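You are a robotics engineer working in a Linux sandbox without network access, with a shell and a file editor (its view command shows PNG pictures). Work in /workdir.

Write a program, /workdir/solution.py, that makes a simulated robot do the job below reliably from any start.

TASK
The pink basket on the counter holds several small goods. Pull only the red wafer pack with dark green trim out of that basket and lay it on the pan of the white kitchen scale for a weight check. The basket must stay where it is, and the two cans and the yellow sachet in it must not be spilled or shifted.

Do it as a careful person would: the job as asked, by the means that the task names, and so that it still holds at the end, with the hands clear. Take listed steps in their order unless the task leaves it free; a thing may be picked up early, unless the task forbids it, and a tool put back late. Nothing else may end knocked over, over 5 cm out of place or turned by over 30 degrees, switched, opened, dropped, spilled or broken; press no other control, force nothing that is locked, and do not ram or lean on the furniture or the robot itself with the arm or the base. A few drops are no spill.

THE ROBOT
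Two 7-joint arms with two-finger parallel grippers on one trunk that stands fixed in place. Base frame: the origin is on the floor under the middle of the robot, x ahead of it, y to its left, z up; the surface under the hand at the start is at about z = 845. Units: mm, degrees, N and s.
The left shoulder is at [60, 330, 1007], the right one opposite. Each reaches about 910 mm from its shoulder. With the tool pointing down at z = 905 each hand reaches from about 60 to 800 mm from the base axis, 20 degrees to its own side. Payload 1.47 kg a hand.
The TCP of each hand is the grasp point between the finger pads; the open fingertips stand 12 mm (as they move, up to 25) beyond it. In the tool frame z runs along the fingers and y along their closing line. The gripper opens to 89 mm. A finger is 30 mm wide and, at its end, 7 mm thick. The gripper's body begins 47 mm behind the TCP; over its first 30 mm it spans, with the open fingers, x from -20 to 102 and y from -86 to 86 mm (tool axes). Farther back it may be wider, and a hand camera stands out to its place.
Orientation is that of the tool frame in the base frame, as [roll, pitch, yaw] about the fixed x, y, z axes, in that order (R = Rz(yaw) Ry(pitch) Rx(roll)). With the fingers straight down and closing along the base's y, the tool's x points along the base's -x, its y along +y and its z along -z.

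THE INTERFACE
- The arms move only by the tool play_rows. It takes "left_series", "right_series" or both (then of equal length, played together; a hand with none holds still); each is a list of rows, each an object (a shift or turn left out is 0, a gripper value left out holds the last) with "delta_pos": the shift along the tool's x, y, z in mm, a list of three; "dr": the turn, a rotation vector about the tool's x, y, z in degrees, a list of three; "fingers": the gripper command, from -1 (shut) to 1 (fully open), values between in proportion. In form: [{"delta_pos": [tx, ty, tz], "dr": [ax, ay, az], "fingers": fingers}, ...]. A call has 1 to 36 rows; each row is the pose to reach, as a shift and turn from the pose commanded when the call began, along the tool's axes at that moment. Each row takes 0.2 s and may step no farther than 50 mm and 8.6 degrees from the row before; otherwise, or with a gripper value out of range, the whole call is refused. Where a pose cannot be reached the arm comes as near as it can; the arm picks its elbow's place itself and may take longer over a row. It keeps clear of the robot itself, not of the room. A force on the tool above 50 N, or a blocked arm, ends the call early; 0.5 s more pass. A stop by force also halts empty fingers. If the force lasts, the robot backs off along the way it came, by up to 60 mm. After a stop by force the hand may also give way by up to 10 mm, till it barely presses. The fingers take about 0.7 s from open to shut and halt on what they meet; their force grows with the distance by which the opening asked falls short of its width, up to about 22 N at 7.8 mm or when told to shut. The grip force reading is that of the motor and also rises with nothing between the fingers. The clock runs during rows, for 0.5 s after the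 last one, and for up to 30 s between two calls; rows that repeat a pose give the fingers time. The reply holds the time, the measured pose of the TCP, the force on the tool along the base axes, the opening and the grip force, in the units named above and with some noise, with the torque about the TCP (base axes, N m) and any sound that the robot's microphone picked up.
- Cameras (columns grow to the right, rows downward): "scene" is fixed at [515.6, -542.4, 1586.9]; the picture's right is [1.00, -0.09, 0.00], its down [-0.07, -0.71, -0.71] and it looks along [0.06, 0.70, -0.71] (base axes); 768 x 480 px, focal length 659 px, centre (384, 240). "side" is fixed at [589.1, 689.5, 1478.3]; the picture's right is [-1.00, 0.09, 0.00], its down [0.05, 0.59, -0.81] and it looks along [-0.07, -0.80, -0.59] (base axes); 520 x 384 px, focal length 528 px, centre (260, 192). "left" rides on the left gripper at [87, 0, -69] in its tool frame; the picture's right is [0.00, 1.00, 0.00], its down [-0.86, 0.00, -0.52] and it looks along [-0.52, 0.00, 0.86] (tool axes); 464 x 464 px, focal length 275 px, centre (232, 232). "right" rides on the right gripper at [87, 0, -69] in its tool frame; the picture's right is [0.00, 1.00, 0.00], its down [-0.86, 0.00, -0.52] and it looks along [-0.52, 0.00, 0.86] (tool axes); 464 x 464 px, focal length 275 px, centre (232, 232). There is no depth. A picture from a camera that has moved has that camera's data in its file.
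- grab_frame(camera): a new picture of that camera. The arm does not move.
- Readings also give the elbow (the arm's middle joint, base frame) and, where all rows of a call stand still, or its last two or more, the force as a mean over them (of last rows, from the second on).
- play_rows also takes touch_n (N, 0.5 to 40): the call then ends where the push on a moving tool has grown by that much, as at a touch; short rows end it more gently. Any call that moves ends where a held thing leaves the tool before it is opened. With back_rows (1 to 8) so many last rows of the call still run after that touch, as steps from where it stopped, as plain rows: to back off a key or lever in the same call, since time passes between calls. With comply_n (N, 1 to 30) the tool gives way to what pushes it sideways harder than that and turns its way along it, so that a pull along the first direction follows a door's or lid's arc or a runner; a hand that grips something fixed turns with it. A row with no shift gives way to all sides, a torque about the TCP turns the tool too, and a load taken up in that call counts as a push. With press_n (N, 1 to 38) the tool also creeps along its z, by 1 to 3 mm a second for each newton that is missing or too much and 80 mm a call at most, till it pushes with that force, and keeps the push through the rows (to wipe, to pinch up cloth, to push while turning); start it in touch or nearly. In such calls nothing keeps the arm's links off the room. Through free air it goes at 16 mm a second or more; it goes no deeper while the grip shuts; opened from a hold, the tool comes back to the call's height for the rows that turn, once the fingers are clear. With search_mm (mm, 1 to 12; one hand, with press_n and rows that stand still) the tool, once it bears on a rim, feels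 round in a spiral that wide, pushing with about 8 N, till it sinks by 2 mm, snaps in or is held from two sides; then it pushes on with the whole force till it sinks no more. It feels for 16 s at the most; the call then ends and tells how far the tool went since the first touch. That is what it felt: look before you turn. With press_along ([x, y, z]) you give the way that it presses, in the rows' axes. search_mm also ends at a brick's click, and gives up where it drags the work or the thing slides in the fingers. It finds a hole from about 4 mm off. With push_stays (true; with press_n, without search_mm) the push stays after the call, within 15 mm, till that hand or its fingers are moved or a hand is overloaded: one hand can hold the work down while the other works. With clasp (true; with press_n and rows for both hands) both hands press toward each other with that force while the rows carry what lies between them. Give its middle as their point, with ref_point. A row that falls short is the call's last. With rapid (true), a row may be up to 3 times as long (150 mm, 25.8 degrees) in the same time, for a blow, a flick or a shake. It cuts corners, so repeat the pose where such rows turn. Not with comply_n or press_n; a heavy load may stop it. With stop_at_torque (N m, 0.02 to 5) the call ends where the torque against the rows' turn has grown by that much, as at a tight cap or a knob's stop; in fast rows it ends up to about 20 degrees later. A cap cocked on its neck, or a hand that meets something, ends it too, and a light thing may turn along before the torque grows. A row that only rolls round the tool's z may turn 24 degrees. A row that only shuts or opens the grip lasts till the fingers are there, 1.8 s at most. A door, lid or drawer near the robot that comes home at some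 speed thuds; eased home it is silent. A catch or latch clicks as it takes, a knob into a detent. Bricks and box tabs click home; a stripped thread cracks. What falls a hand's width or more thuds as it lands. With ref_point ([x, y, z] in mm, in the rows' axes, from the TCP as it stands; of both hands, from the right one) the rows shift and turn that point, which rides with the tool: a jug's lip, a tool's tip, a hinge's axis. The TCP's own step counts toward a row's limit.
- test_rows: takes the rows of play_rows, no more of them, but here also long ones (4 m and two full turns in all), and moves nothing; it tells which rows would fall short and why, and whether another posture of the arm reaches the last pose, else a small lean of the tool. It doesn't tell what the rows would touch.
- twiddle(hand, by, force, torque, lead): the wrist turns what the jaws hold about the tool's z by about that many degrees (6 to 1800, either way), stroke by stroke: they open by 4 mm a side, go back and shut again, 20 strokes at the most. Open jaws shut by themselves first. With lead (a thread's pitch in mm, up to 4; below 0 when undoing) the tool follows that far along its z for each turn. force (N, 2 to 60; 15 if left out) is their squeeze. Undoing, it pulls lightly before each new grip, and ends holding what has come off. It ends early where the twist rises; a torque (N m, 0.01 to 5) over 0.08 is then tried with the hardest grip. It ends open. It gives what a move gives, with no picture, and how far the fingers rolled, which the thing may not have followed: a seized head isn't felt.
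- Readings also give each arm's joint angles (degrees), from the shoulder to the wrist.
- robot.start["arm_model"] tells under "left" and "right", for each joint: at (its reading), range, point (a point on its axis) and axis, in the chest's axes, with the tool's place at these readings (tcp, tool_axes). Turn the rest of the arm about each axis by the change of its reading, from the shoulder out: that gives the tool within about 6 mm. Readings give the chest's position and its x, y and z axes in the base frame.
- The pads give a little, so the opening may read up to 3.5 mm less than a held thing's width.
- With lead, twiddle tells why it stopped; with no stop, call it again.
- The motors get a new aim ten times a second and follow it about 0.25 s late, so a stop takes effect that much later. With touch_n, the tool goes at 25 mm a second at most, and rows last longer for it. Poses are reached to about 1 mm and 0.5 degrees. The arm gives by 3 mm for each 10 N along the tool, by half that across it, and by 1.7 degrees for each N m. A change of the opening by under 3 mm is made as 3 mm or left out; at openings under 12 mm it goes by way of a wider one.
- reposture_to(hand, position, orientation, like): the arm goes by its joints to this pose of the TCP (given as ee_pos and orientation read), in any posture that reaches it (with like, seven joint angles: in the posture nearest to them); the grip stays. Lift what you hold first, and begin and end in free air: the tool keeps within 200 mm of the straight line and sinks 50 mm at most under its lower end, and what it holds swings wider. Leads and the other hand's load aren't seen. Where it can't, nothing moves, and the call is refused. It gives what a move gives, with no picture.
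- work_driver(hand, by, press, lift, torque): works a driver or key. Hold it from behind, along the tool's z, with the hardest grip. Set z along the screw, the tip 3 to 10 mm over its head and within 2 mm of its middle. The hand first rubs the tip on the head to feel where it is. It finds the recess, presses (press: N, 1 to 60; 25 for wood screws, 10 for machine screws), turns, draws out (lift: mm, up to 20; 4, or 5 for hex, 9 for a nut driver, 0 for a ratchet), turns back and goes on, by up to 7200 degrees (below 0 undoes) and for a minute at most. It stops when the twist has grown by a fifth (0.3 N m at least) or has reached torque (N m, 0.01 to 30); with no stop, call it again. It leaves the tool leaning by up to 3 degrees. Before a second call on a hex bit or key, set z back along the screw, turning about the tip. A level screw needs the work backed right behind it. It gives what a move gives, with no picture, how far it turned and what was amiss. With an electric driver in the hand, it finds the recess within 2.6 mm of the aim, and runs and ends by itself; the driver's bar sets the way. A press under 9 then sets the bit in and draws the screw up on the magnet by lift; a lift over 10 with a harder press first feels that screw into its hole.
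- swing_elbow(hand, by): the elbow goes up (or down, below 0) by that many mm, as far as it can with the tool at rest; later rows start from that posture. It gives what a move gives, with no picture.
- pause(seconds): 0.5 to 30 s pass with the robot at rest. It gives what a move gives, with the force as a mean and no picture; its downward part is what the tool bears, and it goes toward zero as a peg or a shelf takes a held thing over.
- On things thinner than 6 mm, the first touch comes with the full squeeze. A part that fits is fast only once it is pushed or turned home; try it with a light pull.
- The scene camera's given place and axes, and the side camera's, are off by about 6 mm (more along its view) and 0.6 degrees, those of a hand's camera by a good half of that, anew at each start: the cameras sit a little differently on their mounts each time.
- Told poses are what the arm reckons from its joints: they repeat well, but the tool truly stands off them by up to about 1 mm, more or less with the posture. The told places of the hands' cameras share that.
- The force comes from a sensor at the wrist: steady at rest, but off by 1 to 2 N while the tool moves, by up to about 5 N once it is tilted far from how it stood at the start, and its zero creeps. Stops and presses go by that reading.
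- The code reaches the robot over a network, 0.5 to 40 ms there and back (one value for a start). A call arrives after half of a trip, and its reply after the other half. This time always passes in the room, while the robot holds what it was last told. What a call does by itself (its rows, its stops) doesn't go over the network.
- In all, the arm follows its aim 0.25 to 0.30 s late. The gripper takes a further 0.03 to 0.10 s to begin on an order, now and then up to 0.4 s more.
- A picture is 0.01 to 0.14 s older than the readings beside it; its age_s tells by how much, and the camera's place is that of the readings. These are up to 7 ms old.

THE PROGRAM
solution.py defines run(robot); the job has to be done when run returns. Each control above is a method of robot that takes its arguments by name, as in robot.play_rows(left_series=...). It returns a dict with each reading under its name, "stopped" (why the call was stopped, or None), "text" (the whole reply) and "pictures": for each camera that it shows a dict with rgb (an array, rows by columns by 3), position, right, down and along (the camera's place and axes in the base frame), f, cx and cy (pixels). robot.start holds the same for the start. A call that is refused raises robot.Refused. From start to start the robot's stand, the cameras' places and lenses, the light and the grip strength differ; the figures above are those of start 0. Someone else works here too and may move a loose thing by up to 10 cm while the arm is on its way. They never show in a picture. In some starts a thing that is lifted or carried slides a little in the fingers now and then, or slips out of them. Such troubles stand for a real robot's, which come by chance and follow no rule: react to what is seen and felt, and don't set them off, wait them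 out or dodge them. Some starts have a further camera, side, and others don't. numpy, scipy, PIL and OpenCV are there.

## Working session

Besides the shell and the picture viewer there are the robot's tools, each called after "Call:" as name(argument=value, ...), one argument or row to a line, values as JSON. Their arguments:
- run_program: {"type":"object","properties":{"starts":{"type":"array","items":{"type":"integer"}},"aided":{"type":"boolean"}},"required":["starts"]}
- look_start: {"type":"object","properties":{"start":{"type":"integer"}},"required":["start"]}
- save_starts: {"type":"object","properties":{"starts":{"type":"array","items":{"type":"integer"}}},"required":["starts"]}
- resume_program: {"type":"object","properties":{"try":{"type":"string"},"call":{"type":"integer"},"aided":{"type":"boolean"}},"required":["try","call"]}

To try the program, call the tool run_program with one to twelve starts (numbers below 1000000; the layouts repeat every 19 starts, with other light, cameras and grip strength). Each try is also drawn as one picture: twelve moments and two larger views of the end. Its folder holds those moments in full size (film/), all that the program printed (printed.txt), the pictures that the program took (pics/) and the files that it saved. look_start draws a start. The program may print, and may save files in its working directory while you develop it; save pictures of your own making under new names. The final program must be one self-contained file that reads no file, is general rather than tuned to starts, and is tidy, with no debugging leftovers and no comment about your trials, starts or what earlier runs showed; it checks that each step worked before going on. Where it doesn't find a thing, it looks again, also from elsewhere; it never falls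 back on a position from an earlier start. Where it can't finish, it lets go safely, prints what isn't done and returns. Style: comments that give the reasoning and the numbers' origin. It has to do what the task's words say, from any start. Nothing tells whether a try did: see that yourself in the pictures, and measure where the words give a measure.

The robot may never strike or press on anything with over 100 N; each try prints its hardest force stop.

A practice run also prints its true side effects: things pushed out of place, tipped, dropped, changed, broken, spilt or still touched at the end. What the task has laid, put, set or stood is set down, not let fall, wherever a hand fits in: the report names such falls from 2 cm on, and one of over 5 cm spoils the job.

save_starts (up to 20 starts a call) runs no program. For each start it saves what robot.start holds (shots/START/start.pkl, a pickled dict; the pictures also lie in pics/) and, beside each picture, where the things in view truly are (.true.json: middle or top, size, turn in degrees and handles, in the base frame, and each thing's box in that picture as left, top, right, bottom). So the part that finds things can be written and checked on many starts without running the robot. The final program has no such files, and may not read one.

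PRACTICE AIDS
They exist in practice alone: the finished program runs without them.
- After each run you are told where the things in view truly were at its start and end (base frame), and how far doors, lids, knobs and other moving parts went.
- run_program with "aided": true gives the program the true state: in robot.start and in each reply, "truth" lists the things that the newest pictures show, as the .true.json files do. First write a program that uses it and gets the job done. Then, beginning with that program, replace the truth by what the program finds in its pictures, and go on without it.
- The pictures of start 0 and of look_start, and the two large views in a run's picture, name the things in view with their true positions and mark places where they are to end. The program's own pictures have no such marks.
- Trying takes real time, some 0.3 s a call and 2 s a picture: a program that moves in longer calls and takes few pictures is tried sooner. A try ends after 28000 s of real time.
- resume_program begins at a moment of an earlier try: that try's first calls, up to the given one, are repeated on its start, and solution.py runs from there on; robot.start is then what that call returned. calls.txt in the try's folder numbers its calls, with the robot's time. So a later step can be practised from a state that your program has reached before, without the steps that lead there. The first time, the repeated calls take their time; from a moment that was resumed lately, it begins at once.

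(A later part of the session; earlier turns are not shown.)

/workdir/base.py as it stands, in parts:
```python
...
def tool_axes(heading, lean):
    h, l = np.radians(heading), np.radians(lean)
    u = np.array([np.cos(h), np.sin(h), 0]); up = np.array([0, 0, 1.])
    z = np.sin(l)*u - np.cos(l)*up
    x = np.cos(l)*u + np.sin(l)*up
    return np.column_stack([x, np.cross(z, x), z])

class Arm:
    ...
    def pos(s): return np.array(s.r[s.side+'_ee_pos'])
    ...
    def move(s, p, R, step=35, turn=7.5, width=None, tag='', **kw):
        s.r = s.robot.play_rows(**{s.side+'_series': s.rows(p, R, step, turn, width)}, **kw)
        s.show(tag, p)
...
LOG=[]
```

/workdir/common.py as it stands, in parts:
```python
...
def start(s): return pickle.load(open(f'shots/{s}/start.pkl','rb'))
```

```bash
cd /workdir/runs; for s in 1 10 12; do echo == $s; sed -e 's/ want.* pos / /' -e 's/ j \[.*stop/ /' -e "s/'name': //" -e 's/\.0//g' 005_start$s/printed.txt | cut -c1-170 | head -24; done
```

```text
== 1
['scene', 'right', 'left', 'side']
look t 3.3 [ 545.7  -72.7 1129.8] [-179.8, -27.1, 89.8] F [0.6, -0.4, 0] w 88.8 0  None []
hover t 5 [ 454.3   16.2 1030.3] [179.8, -27, 90.1] F [0.3, -0.5, -0.2] w 76 0.1  None []
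hover t 6.3 [455.2  15.8 939. ] [-179.9, -27, 90] F [-0.1, 0.2, 0.1] w 76 0.1  None []
down t 7.7 [455.5  16.6 884.5] [-179.9, -27, 90.1] F [0.2, 0.1, -0.3] w 76 0  None []
touch t 10 [455.4  15.8 870.8] [-180, -26.9, 90.1] F [0.3, 0.1, 0.4] w 76 0.4 ped in row 9 (right hand): the force on the tool changed by as much as was asked; the comman
up t 10.8 [453.8  15.8 879.5] [-180, -26.9, 90.1] F [0.1, 0, -0.2] w 76 0  None []
close52 t 12.2 [455.2  16.2 879.3] [-180, -26.9, 90.1] F [0.2, -0.2, -0.5] w 52 0.3  None []
close27 t 13.5 [455.3  16.7 879.8] [-180, -27.4, 89.7] F [-1, 0, 2.6] w 24.8 1.5  None []
   CHANGED 13.5  {'wafer pack', 'centre': [456, 20, 858], 'corners': [[483, -26, 857], [484, 66, 859], [429, 67, 856], [428, -26, 857]], 'top_z': 870}
lift t 15.5 [454.6  15.3 974.1] [179.8, -26.9, 90.2] F [0.4, -0.1, -0.9] w 24.4 0  None []
   CHANGED 15.5  {'wafer pack', 'centre': [455, 18, 950], 'corners': [[482, -28, 954], [482, 64, 944], [427, 65, 945], [427, -28, 953]], 'top_z': 964}
carry t 18.9 [721.2 -51.  974.9] [179.8, -26.9, 22.8] F [0.1, -0.2, 0.2] w 27.2 0  None []
   CHANGED 18.9  {'wafer pack', 'centre': [667, -53, 872], 'corners': [[723, -50, 871], [693, -4, 870], [612, -56, 870], [641, -102, 873]], 'top_z': 883}
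LOST at carry
hover t 22.4 [ 670.6  -56.4 1024.8] [179.8, -27.1, 114.3] F [0.1, 0.2, 0.1] w 76.4 0.2  None []
hover t 24.5 [668.9 -54.5 941.2] [-180, -27.1, 122.4] F [-0.1, -0.2, -0.3] w 76.4 0.1  None []
down t 26.6 [668.  -54.4 896.1] [179.8, -26.9, 122.5] F [0.4, -0.1, -0.1] w 76.4 0  None []
touch t 28.6 [668.3 -54.1 887.2] [179.8, -26.9, 122.5] F [0, -0.2, 1.2] w 76.4 0.1 ped in row 7 (right hand): the force on the tool changed by as much as was asked; the c
up t 29.5 [667.3 -55.6 895.8] [-179.8, -27.2, 122.3] F [0.6, 0.3, 0] w 76.4 0.1  None []
close52 t 30.9 [668.4 -54.4 896. ] [179.8, -26.9, 122.5] F [0.3, -0.3, 0.1] w 51.6 0.9  None []
   CHANGED 30.9  {'wafer pack', 'centre': [666, -51, 871], 'corners': [[717, -54, 868], [697, -7, 868], [612, -58, 868], [644, -96, 870]], 'top_z': 883}
close27 t 32.2 [668.7 -54.3 895.9] [-179.9, -27.2, 122.4] F [0.3, 0.3, 1.2] w 25.2 1.4  None []
lift t 34.2 [667.  -54.1 974.2] [-179.7, -26.7, 122.3] F [0.2, -0.1, -0.6] w 24.8 0.7  None []
== 10
['scene', 'right', 'left', 'side']
look t 3.5 [ 545.9  -72.9 1129.5] [-179.8, -26.9, 89.8] F [0.6, -0.6, 0.4] w 88.8 0.1  None []
hover t 5.2 [ 454.6   16.7 1030.6] [179.9, -26.9, 89.9] F [-0.5, 0.2, 0.1] w 75.9 0.1  None []
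hover t 6.5 [454.7  16.6 939.9] [180, -27.3, 90.1] F [-0.5, 0.8, 0.6] w 75.9 0.1  None []
down t 8 [455.   15.5 884. ] [179.9, -26.8, 90.1] F [-0.2, 0.2, 0.6] w 75.9 0.4  None []
   CHANGED 8  {'wafer pack', 'centre': [496, 27, 857], 'corners': [[523, -22, 858], [523, 77, 859], [469, 77, 857], [469, -22, 857]], 'top_z': 867}
touch t 10.2 [455.5  15.7 873.4] [179.7, -26.8, 90.2] F [-0.4, 0, 1.4] w 75.9 0.7 ped in row 8 (right hand): the force on the tool changed by as much as was asked; the co
up t 10.9 [454.7  16.3 881.9] [-179.6, -27.2, 89.8] F [-0.5, 0, 0.3] w 75.9 0  None []
close52 t 12.2 [454.7  16.2 882.1] [179.7, -26.8, 90.2] F [-0.2, 0, 0.5] w 52 0.8  None []
   CHANGED 12.2  {'wafer pack', 'centre': [490, 27, 857], 'corners': [[526, 71, 858], [473, 81, 855], [455, -17, 855], [507, -26, 859]], 'top_z': 867}
close27 t 13.5 [455.3  15.7 881.6] [-179.8, -27.2, 89.9] F [-0.1, 0.7, 1.3] w 27.1 0.1  None []
   CHANGED 13.5  {'wafer pack', 'centre': [479, 28, 858], 'corners': [[515, 71, 862], [462, 82, 856], [443, -15, 856], [495, -25, 861]], 'top_z': 868}
lift t 15.6 [454.7  15.8 975.2] [180, -26.9, 89.9] F [-0.6, 0.6, 0.3] w 27.1 0  None []
LOST at lift
hover t 18.9 [ 474.2   27.  1022.9] [-179.8, -26.9, -0.6] F [-0.6, -0.1, 0.4] w 75.7 0  None []
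hover t 21.9 [477.7  28.3 940.5] [179.7, -27.1, -12] F [-0.6, -0.2, 0.4] w 75.7 0  None []
down t 23.5 [476.9  28.5 881.8] [-179.7, -27.2, -12.3] F [-0.5, -0.1, 0.8] w 75.7 0.1  None []
touch t 25.4 [476.8  29.2 873.5] [-179.7, -27.2, -12.2] F [-0.6, 0, 1.5] w 75.7 0.6 ped in row 7 (right hand): the force on the tool changed by as much as was asked; the 
up t 26.1 [477.3  27.9 882.3] [-179.9, -26.7, -12.1] F [-0.2, -0.4, 0.2] w 75.7 0.1  None []
close52 t 27.4 [477.3  28.7 882.2] [179.6, -26.9, -12.4] F [-0.6, -0.3, 0.6] w 52 1  None []
   CHANGED 27.4  {'wafer pack', 'centre': [480, 25, 856], 'corners': [[515, 67, 856], [467, 77, 853], [444, -15, 856], [492, -28, 858]], 'top_z': 867}
close27 t 28.3 [476.2  28.1 881.9] [-179.7, -27.1, -12.3] F [-0.1, -1.1, 1.2] w 27.1 1.1  None []
lift t 30.6 [476.5  29.  974.6] [-179.9, -27.2, -12.2] F [-0.5, -0.4, 0.2] w 26.9 0.4  None []
   CHANGED 30.6  {'wafer pack', 'centre': [480, 26, 944], 'corners': [[504, 67, 933], [459, 63, 950], [445, 1, 955], [480, -23, 940]], 'top_z': 970}
== 12
['scene', 'right', 'left', 'side']
look t 3.5 [ 595.7  -71.4 1130.4] [180, -26.8, 90] F [-0.2, 0.2, -0.7] w 88.9 0.2  None []
hover t 5.2 [ 504.4   15.7 1030. ] [179.9, -27.3, 89.9] F [0, 0.1, -0.8] w 75.9 0.1  None []
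hover t 6.4 [505.   16.2 939.5] [-179.8, -26.8, 90.1] F [0.3, 0.5, -0.9] w 75.9 0  None []
down t 7.8 [505.3  16.1 884.1] [-179.8, -27.3, 90] F [0.1, 0.1, -0.4] w 75.9 0.4  None []
   CHANGED 7.8  {'wafer pack', 'centre': [535, 25, 857], 'corners': [[562, -25, 857], [561, 75, 859], [507, 74, 857], [508, -25, 858]], 'top_z': 867}
touch t 10.2 [505.8  16.8 872.1] [179.6, -26.9, 90.4] F [0.6, 0.5, 0.7] w 75.9 0.4 ped in row 9 (right hand): the force on the tool changed by as much as was asked; the c
   CHANGED 10.2  {'wafer pack', 'centre': [537, 24, 858], 'corners': [[565, -23, 856], [564, 73, 857], [510, 74, 861], [512, -26, 861]], 'top_z': 868}
up t 11 [504.   15.2 879.7] [-179.9, -26.9, 89.6] F [0.3, 0.2, -0.6] w 75.9 0.1  None []
   CHANGED 11  {'wafer pack', 'centre': [534, 23, 858], 'corners': [[564, 71, 859], [510, 74, 857], [505, -26, 858], [559, -27, 857]], 'top_z': 867}
close52 t 12.3 [505.3  16.  881.1] [-179.9, -27.4, 90.1] F [0.1, 0.2, -0.2] w 52.1 0.1  None []
   CHANGED 12.3  {'wafer pack', 'centre': [528, 27, 858], 'corners': [[565, 69, 857], [512, 81, 856], [492, -17, 859], [544, -27, 855]], 'top_z': 867}
close27 t 13.2 [505.4  16.2 881.2] [-179.9, -26.9, 90.1] F [0.6, 0.7, 0] w 27.3 0.5  None []
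   CHANGED 13.2  {'wafer pack', 'centre': [518, 28, 858], 'corners': [[555, 67, 860], [503, 82, 858], [483, -13, 860], [535, -24, 857]], 'top_z': 867}
lift t 15.1 [504.7  16.  974.4] [-180, -26.9, 89.6] F [0.3, 0.1, -0.8] w 27.3 0.1  None []
LOST at lift
hover t 18.6 [ 515.7   27.4 1029.6] [179.8, -27.3, -8.2] F [0.1, -0.1, 0.2] w 75.6 0.1  None []
hover t 19.5 [ 515.4   27.7 1029.1] [179.7, -27.3, -8] F [-0.2, 0.1, 0.3] w 75.6 0.1  None []
down t 20.3 [ 515.3   27.7 1027.8] [179.7, -27.3, -8] F [-0.3, -0.1, 0.4] w 75.6 0.1  None []
Traceback (most recent call last):
```

View /workdir/runs/005_start1/film.png

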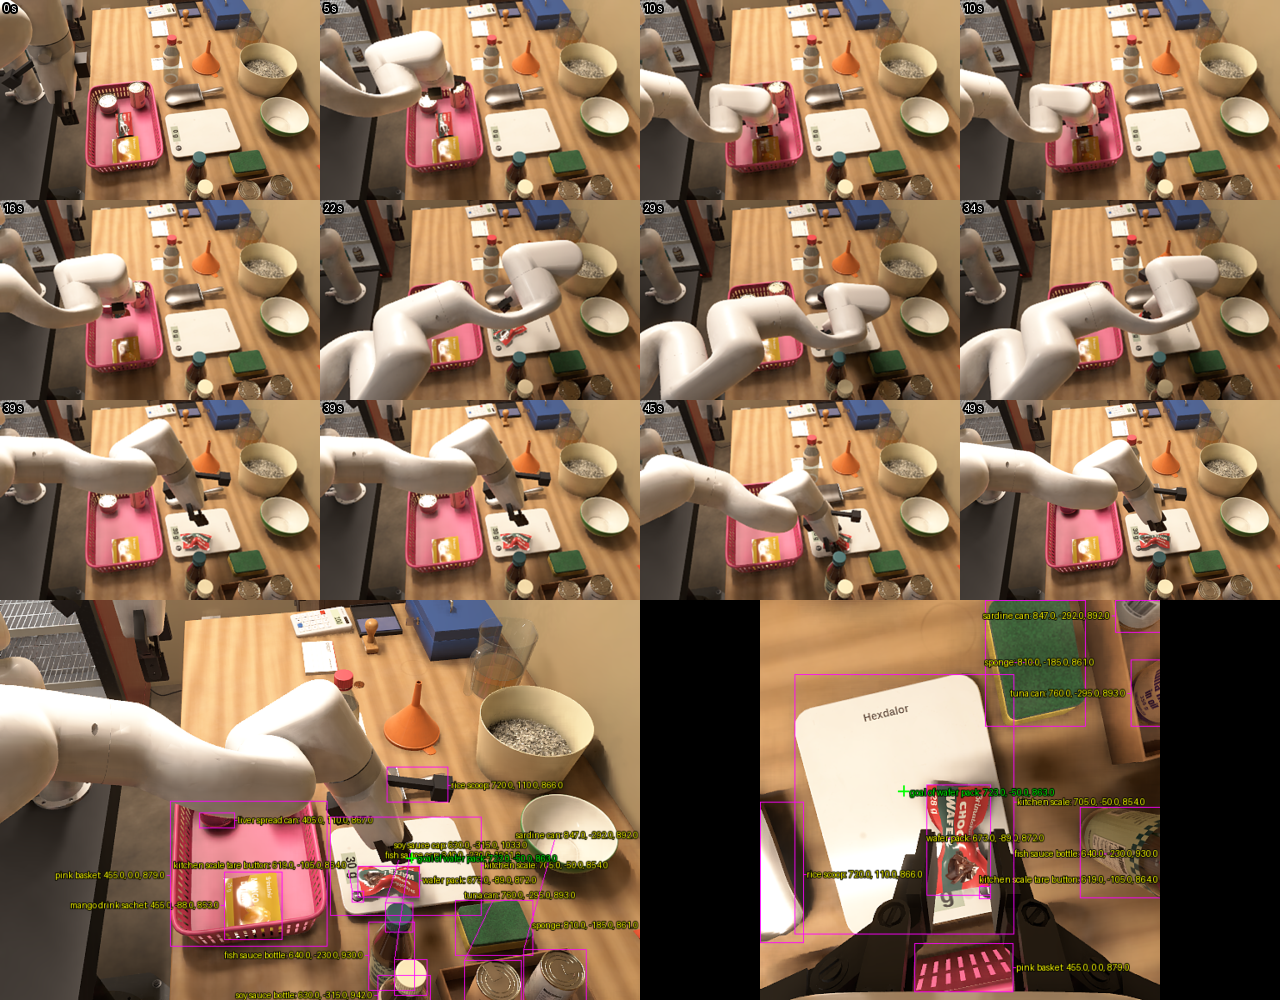

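```bash
cd /workdir/runs; head -16 005_start1/calls.txt | tr '\n' ';'
```

```text
1 3.3 s play_rows;2 3.4 s grab_frame;3 5.0 s play_rows;4 5.0 s grab_frame;5 6.3 s play_rows;6 6.3 s grab_frame;7 7.7 s play_rows;8 10.0 s play_rows;9 10.8 s play_rows;10 12.2 s play_rows;11 13.5 s play_rows;12 15.5 s play_rows;13 15.6 s grab_frame;14 18.9 s play_rows;15 19.0 s grab_frame;16 22.4 s play_rows;
```

```bash
cd /workdir; cat base.py > solution.py; cat >> solution.py <<'E'
def run(robot):
    a = Arm(robot, 'right')
    def show(tag, p=None):
        t=[t for t in a.r['truth'] if t['name']=='wafer pack'] if 'truth' in a.r else []
        print(tag, a.r['t'], a.pos, a.r['right_width'], a.r['right_gripper_force'], a.r['right_force'], a.r['stopped'], t and (t[0]['centre'], [c[2] for c in t[0].get('corners',[])]))
    a.show = show
    p = a.pos.copy(); R = a.R; L=27
    a.move(p+[0,0,1], R, width=20, tag='close')
    a.move(p+[0,0,1], R, width=14, tag='close')
    a.move([p[0], p[1], 975], R, tag='lift', step=15)
    robot.grab_frame(camera='right')
    g = np.array([723,-50,863.])
    h = np.degrees(np.arctan2(g[1]+330, g[0]-60))
    R = tool_axes(h, L)
    a.move([g[0], g[1], 975], R, tag='carry', step=25)
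    robot.grab_frame(camera='right')
    a.move([g[0], g[1], 905], R, tag='lower', step=20)
    a.move([g[0], g[1], 880], R, tag='touch', step=2, touch_n=2)
    a.move(a.pos, a.R, width=76, tag='open')
    a.move([g[0]-20, g[1], 1020], R, tag='away', step=20)
    robot.grab_frame(camera='right')
E
```

```text
(no output)
```

Call:
resume_program(
  try="005_start1",
  call=10,
  aided=true,
)

```text
start 1: the program ran to its end; ended at 27 s after 11 calls; force stops 0; side effects: wafer pack was let fall 5 cm into its place; picture: runs/006_start1/film.png
truly, at the start (base frame, mm): wafer pack middle [455.0, 18.0, 859.0], turned -90.0 degrees; kitchen scale pan top [723.0, -50.0, 863.0], turned -90.0 degrees; liver spread can middle [405.0, 110.0, 867.0], turned -90.0 degrees; mango drink sachet middle [455.0, -88.0, 853.0], turned -90.0 degrees; meat loaf can middle [510.0, 113.0, 891.0], turned -90.0 degrees; pink basket middle [455.0, 0.0, 879.0], turned -90.0 degrees; fish sauce cap middle [640.0, -230.0, 1011.0], turned -50.0 degrees; refill bottle cap middle [650.0, 225.0, 1033.0], turned -90.0 degrees; soy sauce cap middle [630.0, -315.0, 1033.0], turned -160.0 degrees; fish sauce bottle middle [640.0, -230.0, 930.0], turned -50.0 degrees; kitchen scale tare button middle [619.0, -105.0, 864.0], slid to -0.0 (shut 0.0, open 2.0); empty refill bottle middle [650.0, 225.0, 942.0], turned -90.0 degrees; soy sauce bottle middle [630.0, -315.0, 942.0], turned -160.0 degrees; soy sauce cap middle [645.0, -400.0, 1033.0], turned 70.0 degrees; soy sauce bottle middle [645.0, -400.0, 942.0], turned 70.0 degrees
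truly, at the end (base frame, mm): wafer pack middle [664.0, -48.0, 872.0]; kitchen scale pan top [723.0, -50.0, 863.0], turned -90.0 degrees; liver spread can middle [405.0, 110.0, 867.0], turned -90.0 degrees; mango drink sachet middle [455.0, -88.0, 853.0], turned -90.0 degrees; meat loaf can middle [510.0, 113.0, 891.0], turned -90.0 degrees; pink basket middle [455.0, 0.0, 879.0], turned -90.0 degrees; kitchen scale middle [705.0, -50.0, 854.0], turned -90.0 degrees; kitchen scale tare button middle [619.0, -105.0, 864.0], slid to -0.0 (shut 0.0, open 2.0); fish sauce cap middle [640.0, -230.0, 1011.0], turned -50.0 degrees; fish sauce bottle middle [640.0, -230.0, 930.0], turned -50.0 degrees; rice scoop middle [720.0, 110.0, 866.0], turned 2.0 degrees; sponge middle [810.0, -185.0, 861.0], turned 0.0 degrees; soy sauce cap middle [630.0, -315.0, 1033.0], turned -160.0 degrees; refill bottle cap middle [650.0, 225.0, 1033.0], turned -90.0 degrees; tuna can middle [760.0, -295.0, 893.0], turned -165.0 degrees; soy sauce bottle middle [630.0, -315.0, 942.0], turned -160.0 degrees
truly, parts that move: kitchen scale tare button slides from 0 (shut) to 2 (open) mm: -0 at the start, -0 to -0 on the way, -0 at the end; left counter cupboard door turns from 0 (shut) to 108 (open) degrees: 0 at the start, 0 to 0 on the way, 0 at the end
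close 13.5 [455.3  16.3 880.2] 19.2 1.8 [0.3, 0.0, 1.4] None ([456.0, 20.0, 859.0], [859.0, 858.0, 858.0, 859.0])
close 14.9 [455.4  16.2 880.6] 14.0 1.3 [0.9, -0.4, 0.8] None ([455.0, 20.0, 859.0], [861.0, 861.0, 859.0, 861.0])
lift 16.9 [454.6  16.2 974.4] 13.6 1.1 [0.1, -0.2, -0.4] None ([454.0, 20.0, 952.0], [954.0, 953.0, 952.0, 954.0])
carry 19.9 [718.  -49.4 976.5] 13.2 0.1 [-0.1, 0.2, -0.1] stopped in row 12 (right hand): the held thing left the tool; the commanded pose is now the measured one ([666.0, -48.0, 874.0], [872.0, 870.0, 874.0, 878.0])
lower 21.4 [723.  -49.7 905. ] 13.2 0.0 [0.0, -0.3, -0.1] None ([666.0, -48.0, 873.0], [871.0, 870.0, 872.0, 875.0])
touch 23.6 [723.1 -50.3 893.5] 13.2 0.4 [-0.2, 0.0, 0.8] stopped in row 9 (right hand): the force on the tool changed by as much as was asked; the commanded pose now lies on the row's line, as far along as the tool got ([667.0, -48.0, 872.0], [864.0, 869.0, 874.0, 875.0])
open 25.0 [723.1 -49.6 893.6] 76.0 0.0 [-0.1, 0.0, 0.3] None ([664.0, -48.0, 873.0], [871.0, 870.0, 872.0, 875.0])
away 27.0 [ 702.7  -50.2 1019.9] 76.0 0.0 [0.1, 0.3, 0.3] None ([664.0, -48.0, 872.0], [872.0, 869.0, 869.0, 872.0])
```

```bash
cd /workdir; cat base.py > solution.py; cat >> solution.py <<'E'
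def run(robot):
    T = {}
    def upd(r):
        for t in r.get('truth') or []: T[t['name']] = t
    def look(cam, tag):
        r = robot.grab_frame(camera=cam); upd(r)
        LOG.append((tag, cam, r['pictures'][cam], dict(T), {k:v for k,v in r.items() if k not in('pictures','truth')}))
        pickle.dump(LOG, open('log.pkl','wb'))
    upd(robot.start)
    for cam,pic in robot.start['pictures'].items(): LOG.append(('start',cam,pic,dict(T),{k:v for k,v in robot.start.items() if k not in('pictures','truth')}))
    Arm.show = lambda s, tag, p=None: upd(s.r)
    l = Arm(robot, 'left'); l.move([300, 450, 1180], l.R)
    a = Arm(robot, 'right')
    def pair(c, z, tag, base=60):
        h = np.degrees(np.arctan2(c[1]+330, c[0]-60)); R = tool_axes(h, 31)
        u = np.array([np.cos(np.radians(h)), np.sin(np.radians(h)), 0])
        cam = np.array([c[0], c[1], z]) - 0.22*(z-860)*u
        p = cam - R@[87,0,-69]
        for s in (-.5,.5):
            a.move(p + s*base*R[:,1], R, width=89); look('right', tag)
    pack = lambda: np.array(T['wafer pack']['centre'])
    g = np.array(T['kitchen scale pan']['top'])
    pair(g-[18,0,0], 1300, 'scale')
    pair(T['pink basket']['centre'], 1300, 'basket')
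    pair(pack(), 1170, 'pack')
    L = 25
    R = tool_axes(90, L)
    for z in (960, 900, 900):
        p = pack()-[0,2,0]; a.move([p[0], p[1], z], R, width=76); look('right', 'hover')
    a.move([p[0], p[1], 862], R, step=2, touch_n=2.5); look('right', 'touch')
    p[2] = a.pos[2]+8.5
    a.move(p, R); a.move(p, R, width=26); look('right', 'gripped')
    a.move([p[0], p[1], 970], R, step=15); look('right', 'lifted')
    k = int(round(robot.start['right_ee_pos'][2]*10)) % 7
    bx = T['pink basket']['centre'][0]
    x = bx + [45, 70, 90, 105, 120, 140, 170][k]
    f = (x-p[0])/(g[0]-p[0]); q = p + f*(g-p)
    R = tool_axes(25, L)
    a.move([q[0], q[1], 970], R, step=25); look('right', 'carried')
    a.move(a.pos, a.R, width=60)
    a.move(a.pos+[0,0,100], a.R); look('right', 'dropped')
    pair(pack(), 1170, 'fallen'); look('scene', 'fallen')
    print(x-bx, T['wafer pack'].get('corners'))
E
```

```text
(no output)
```

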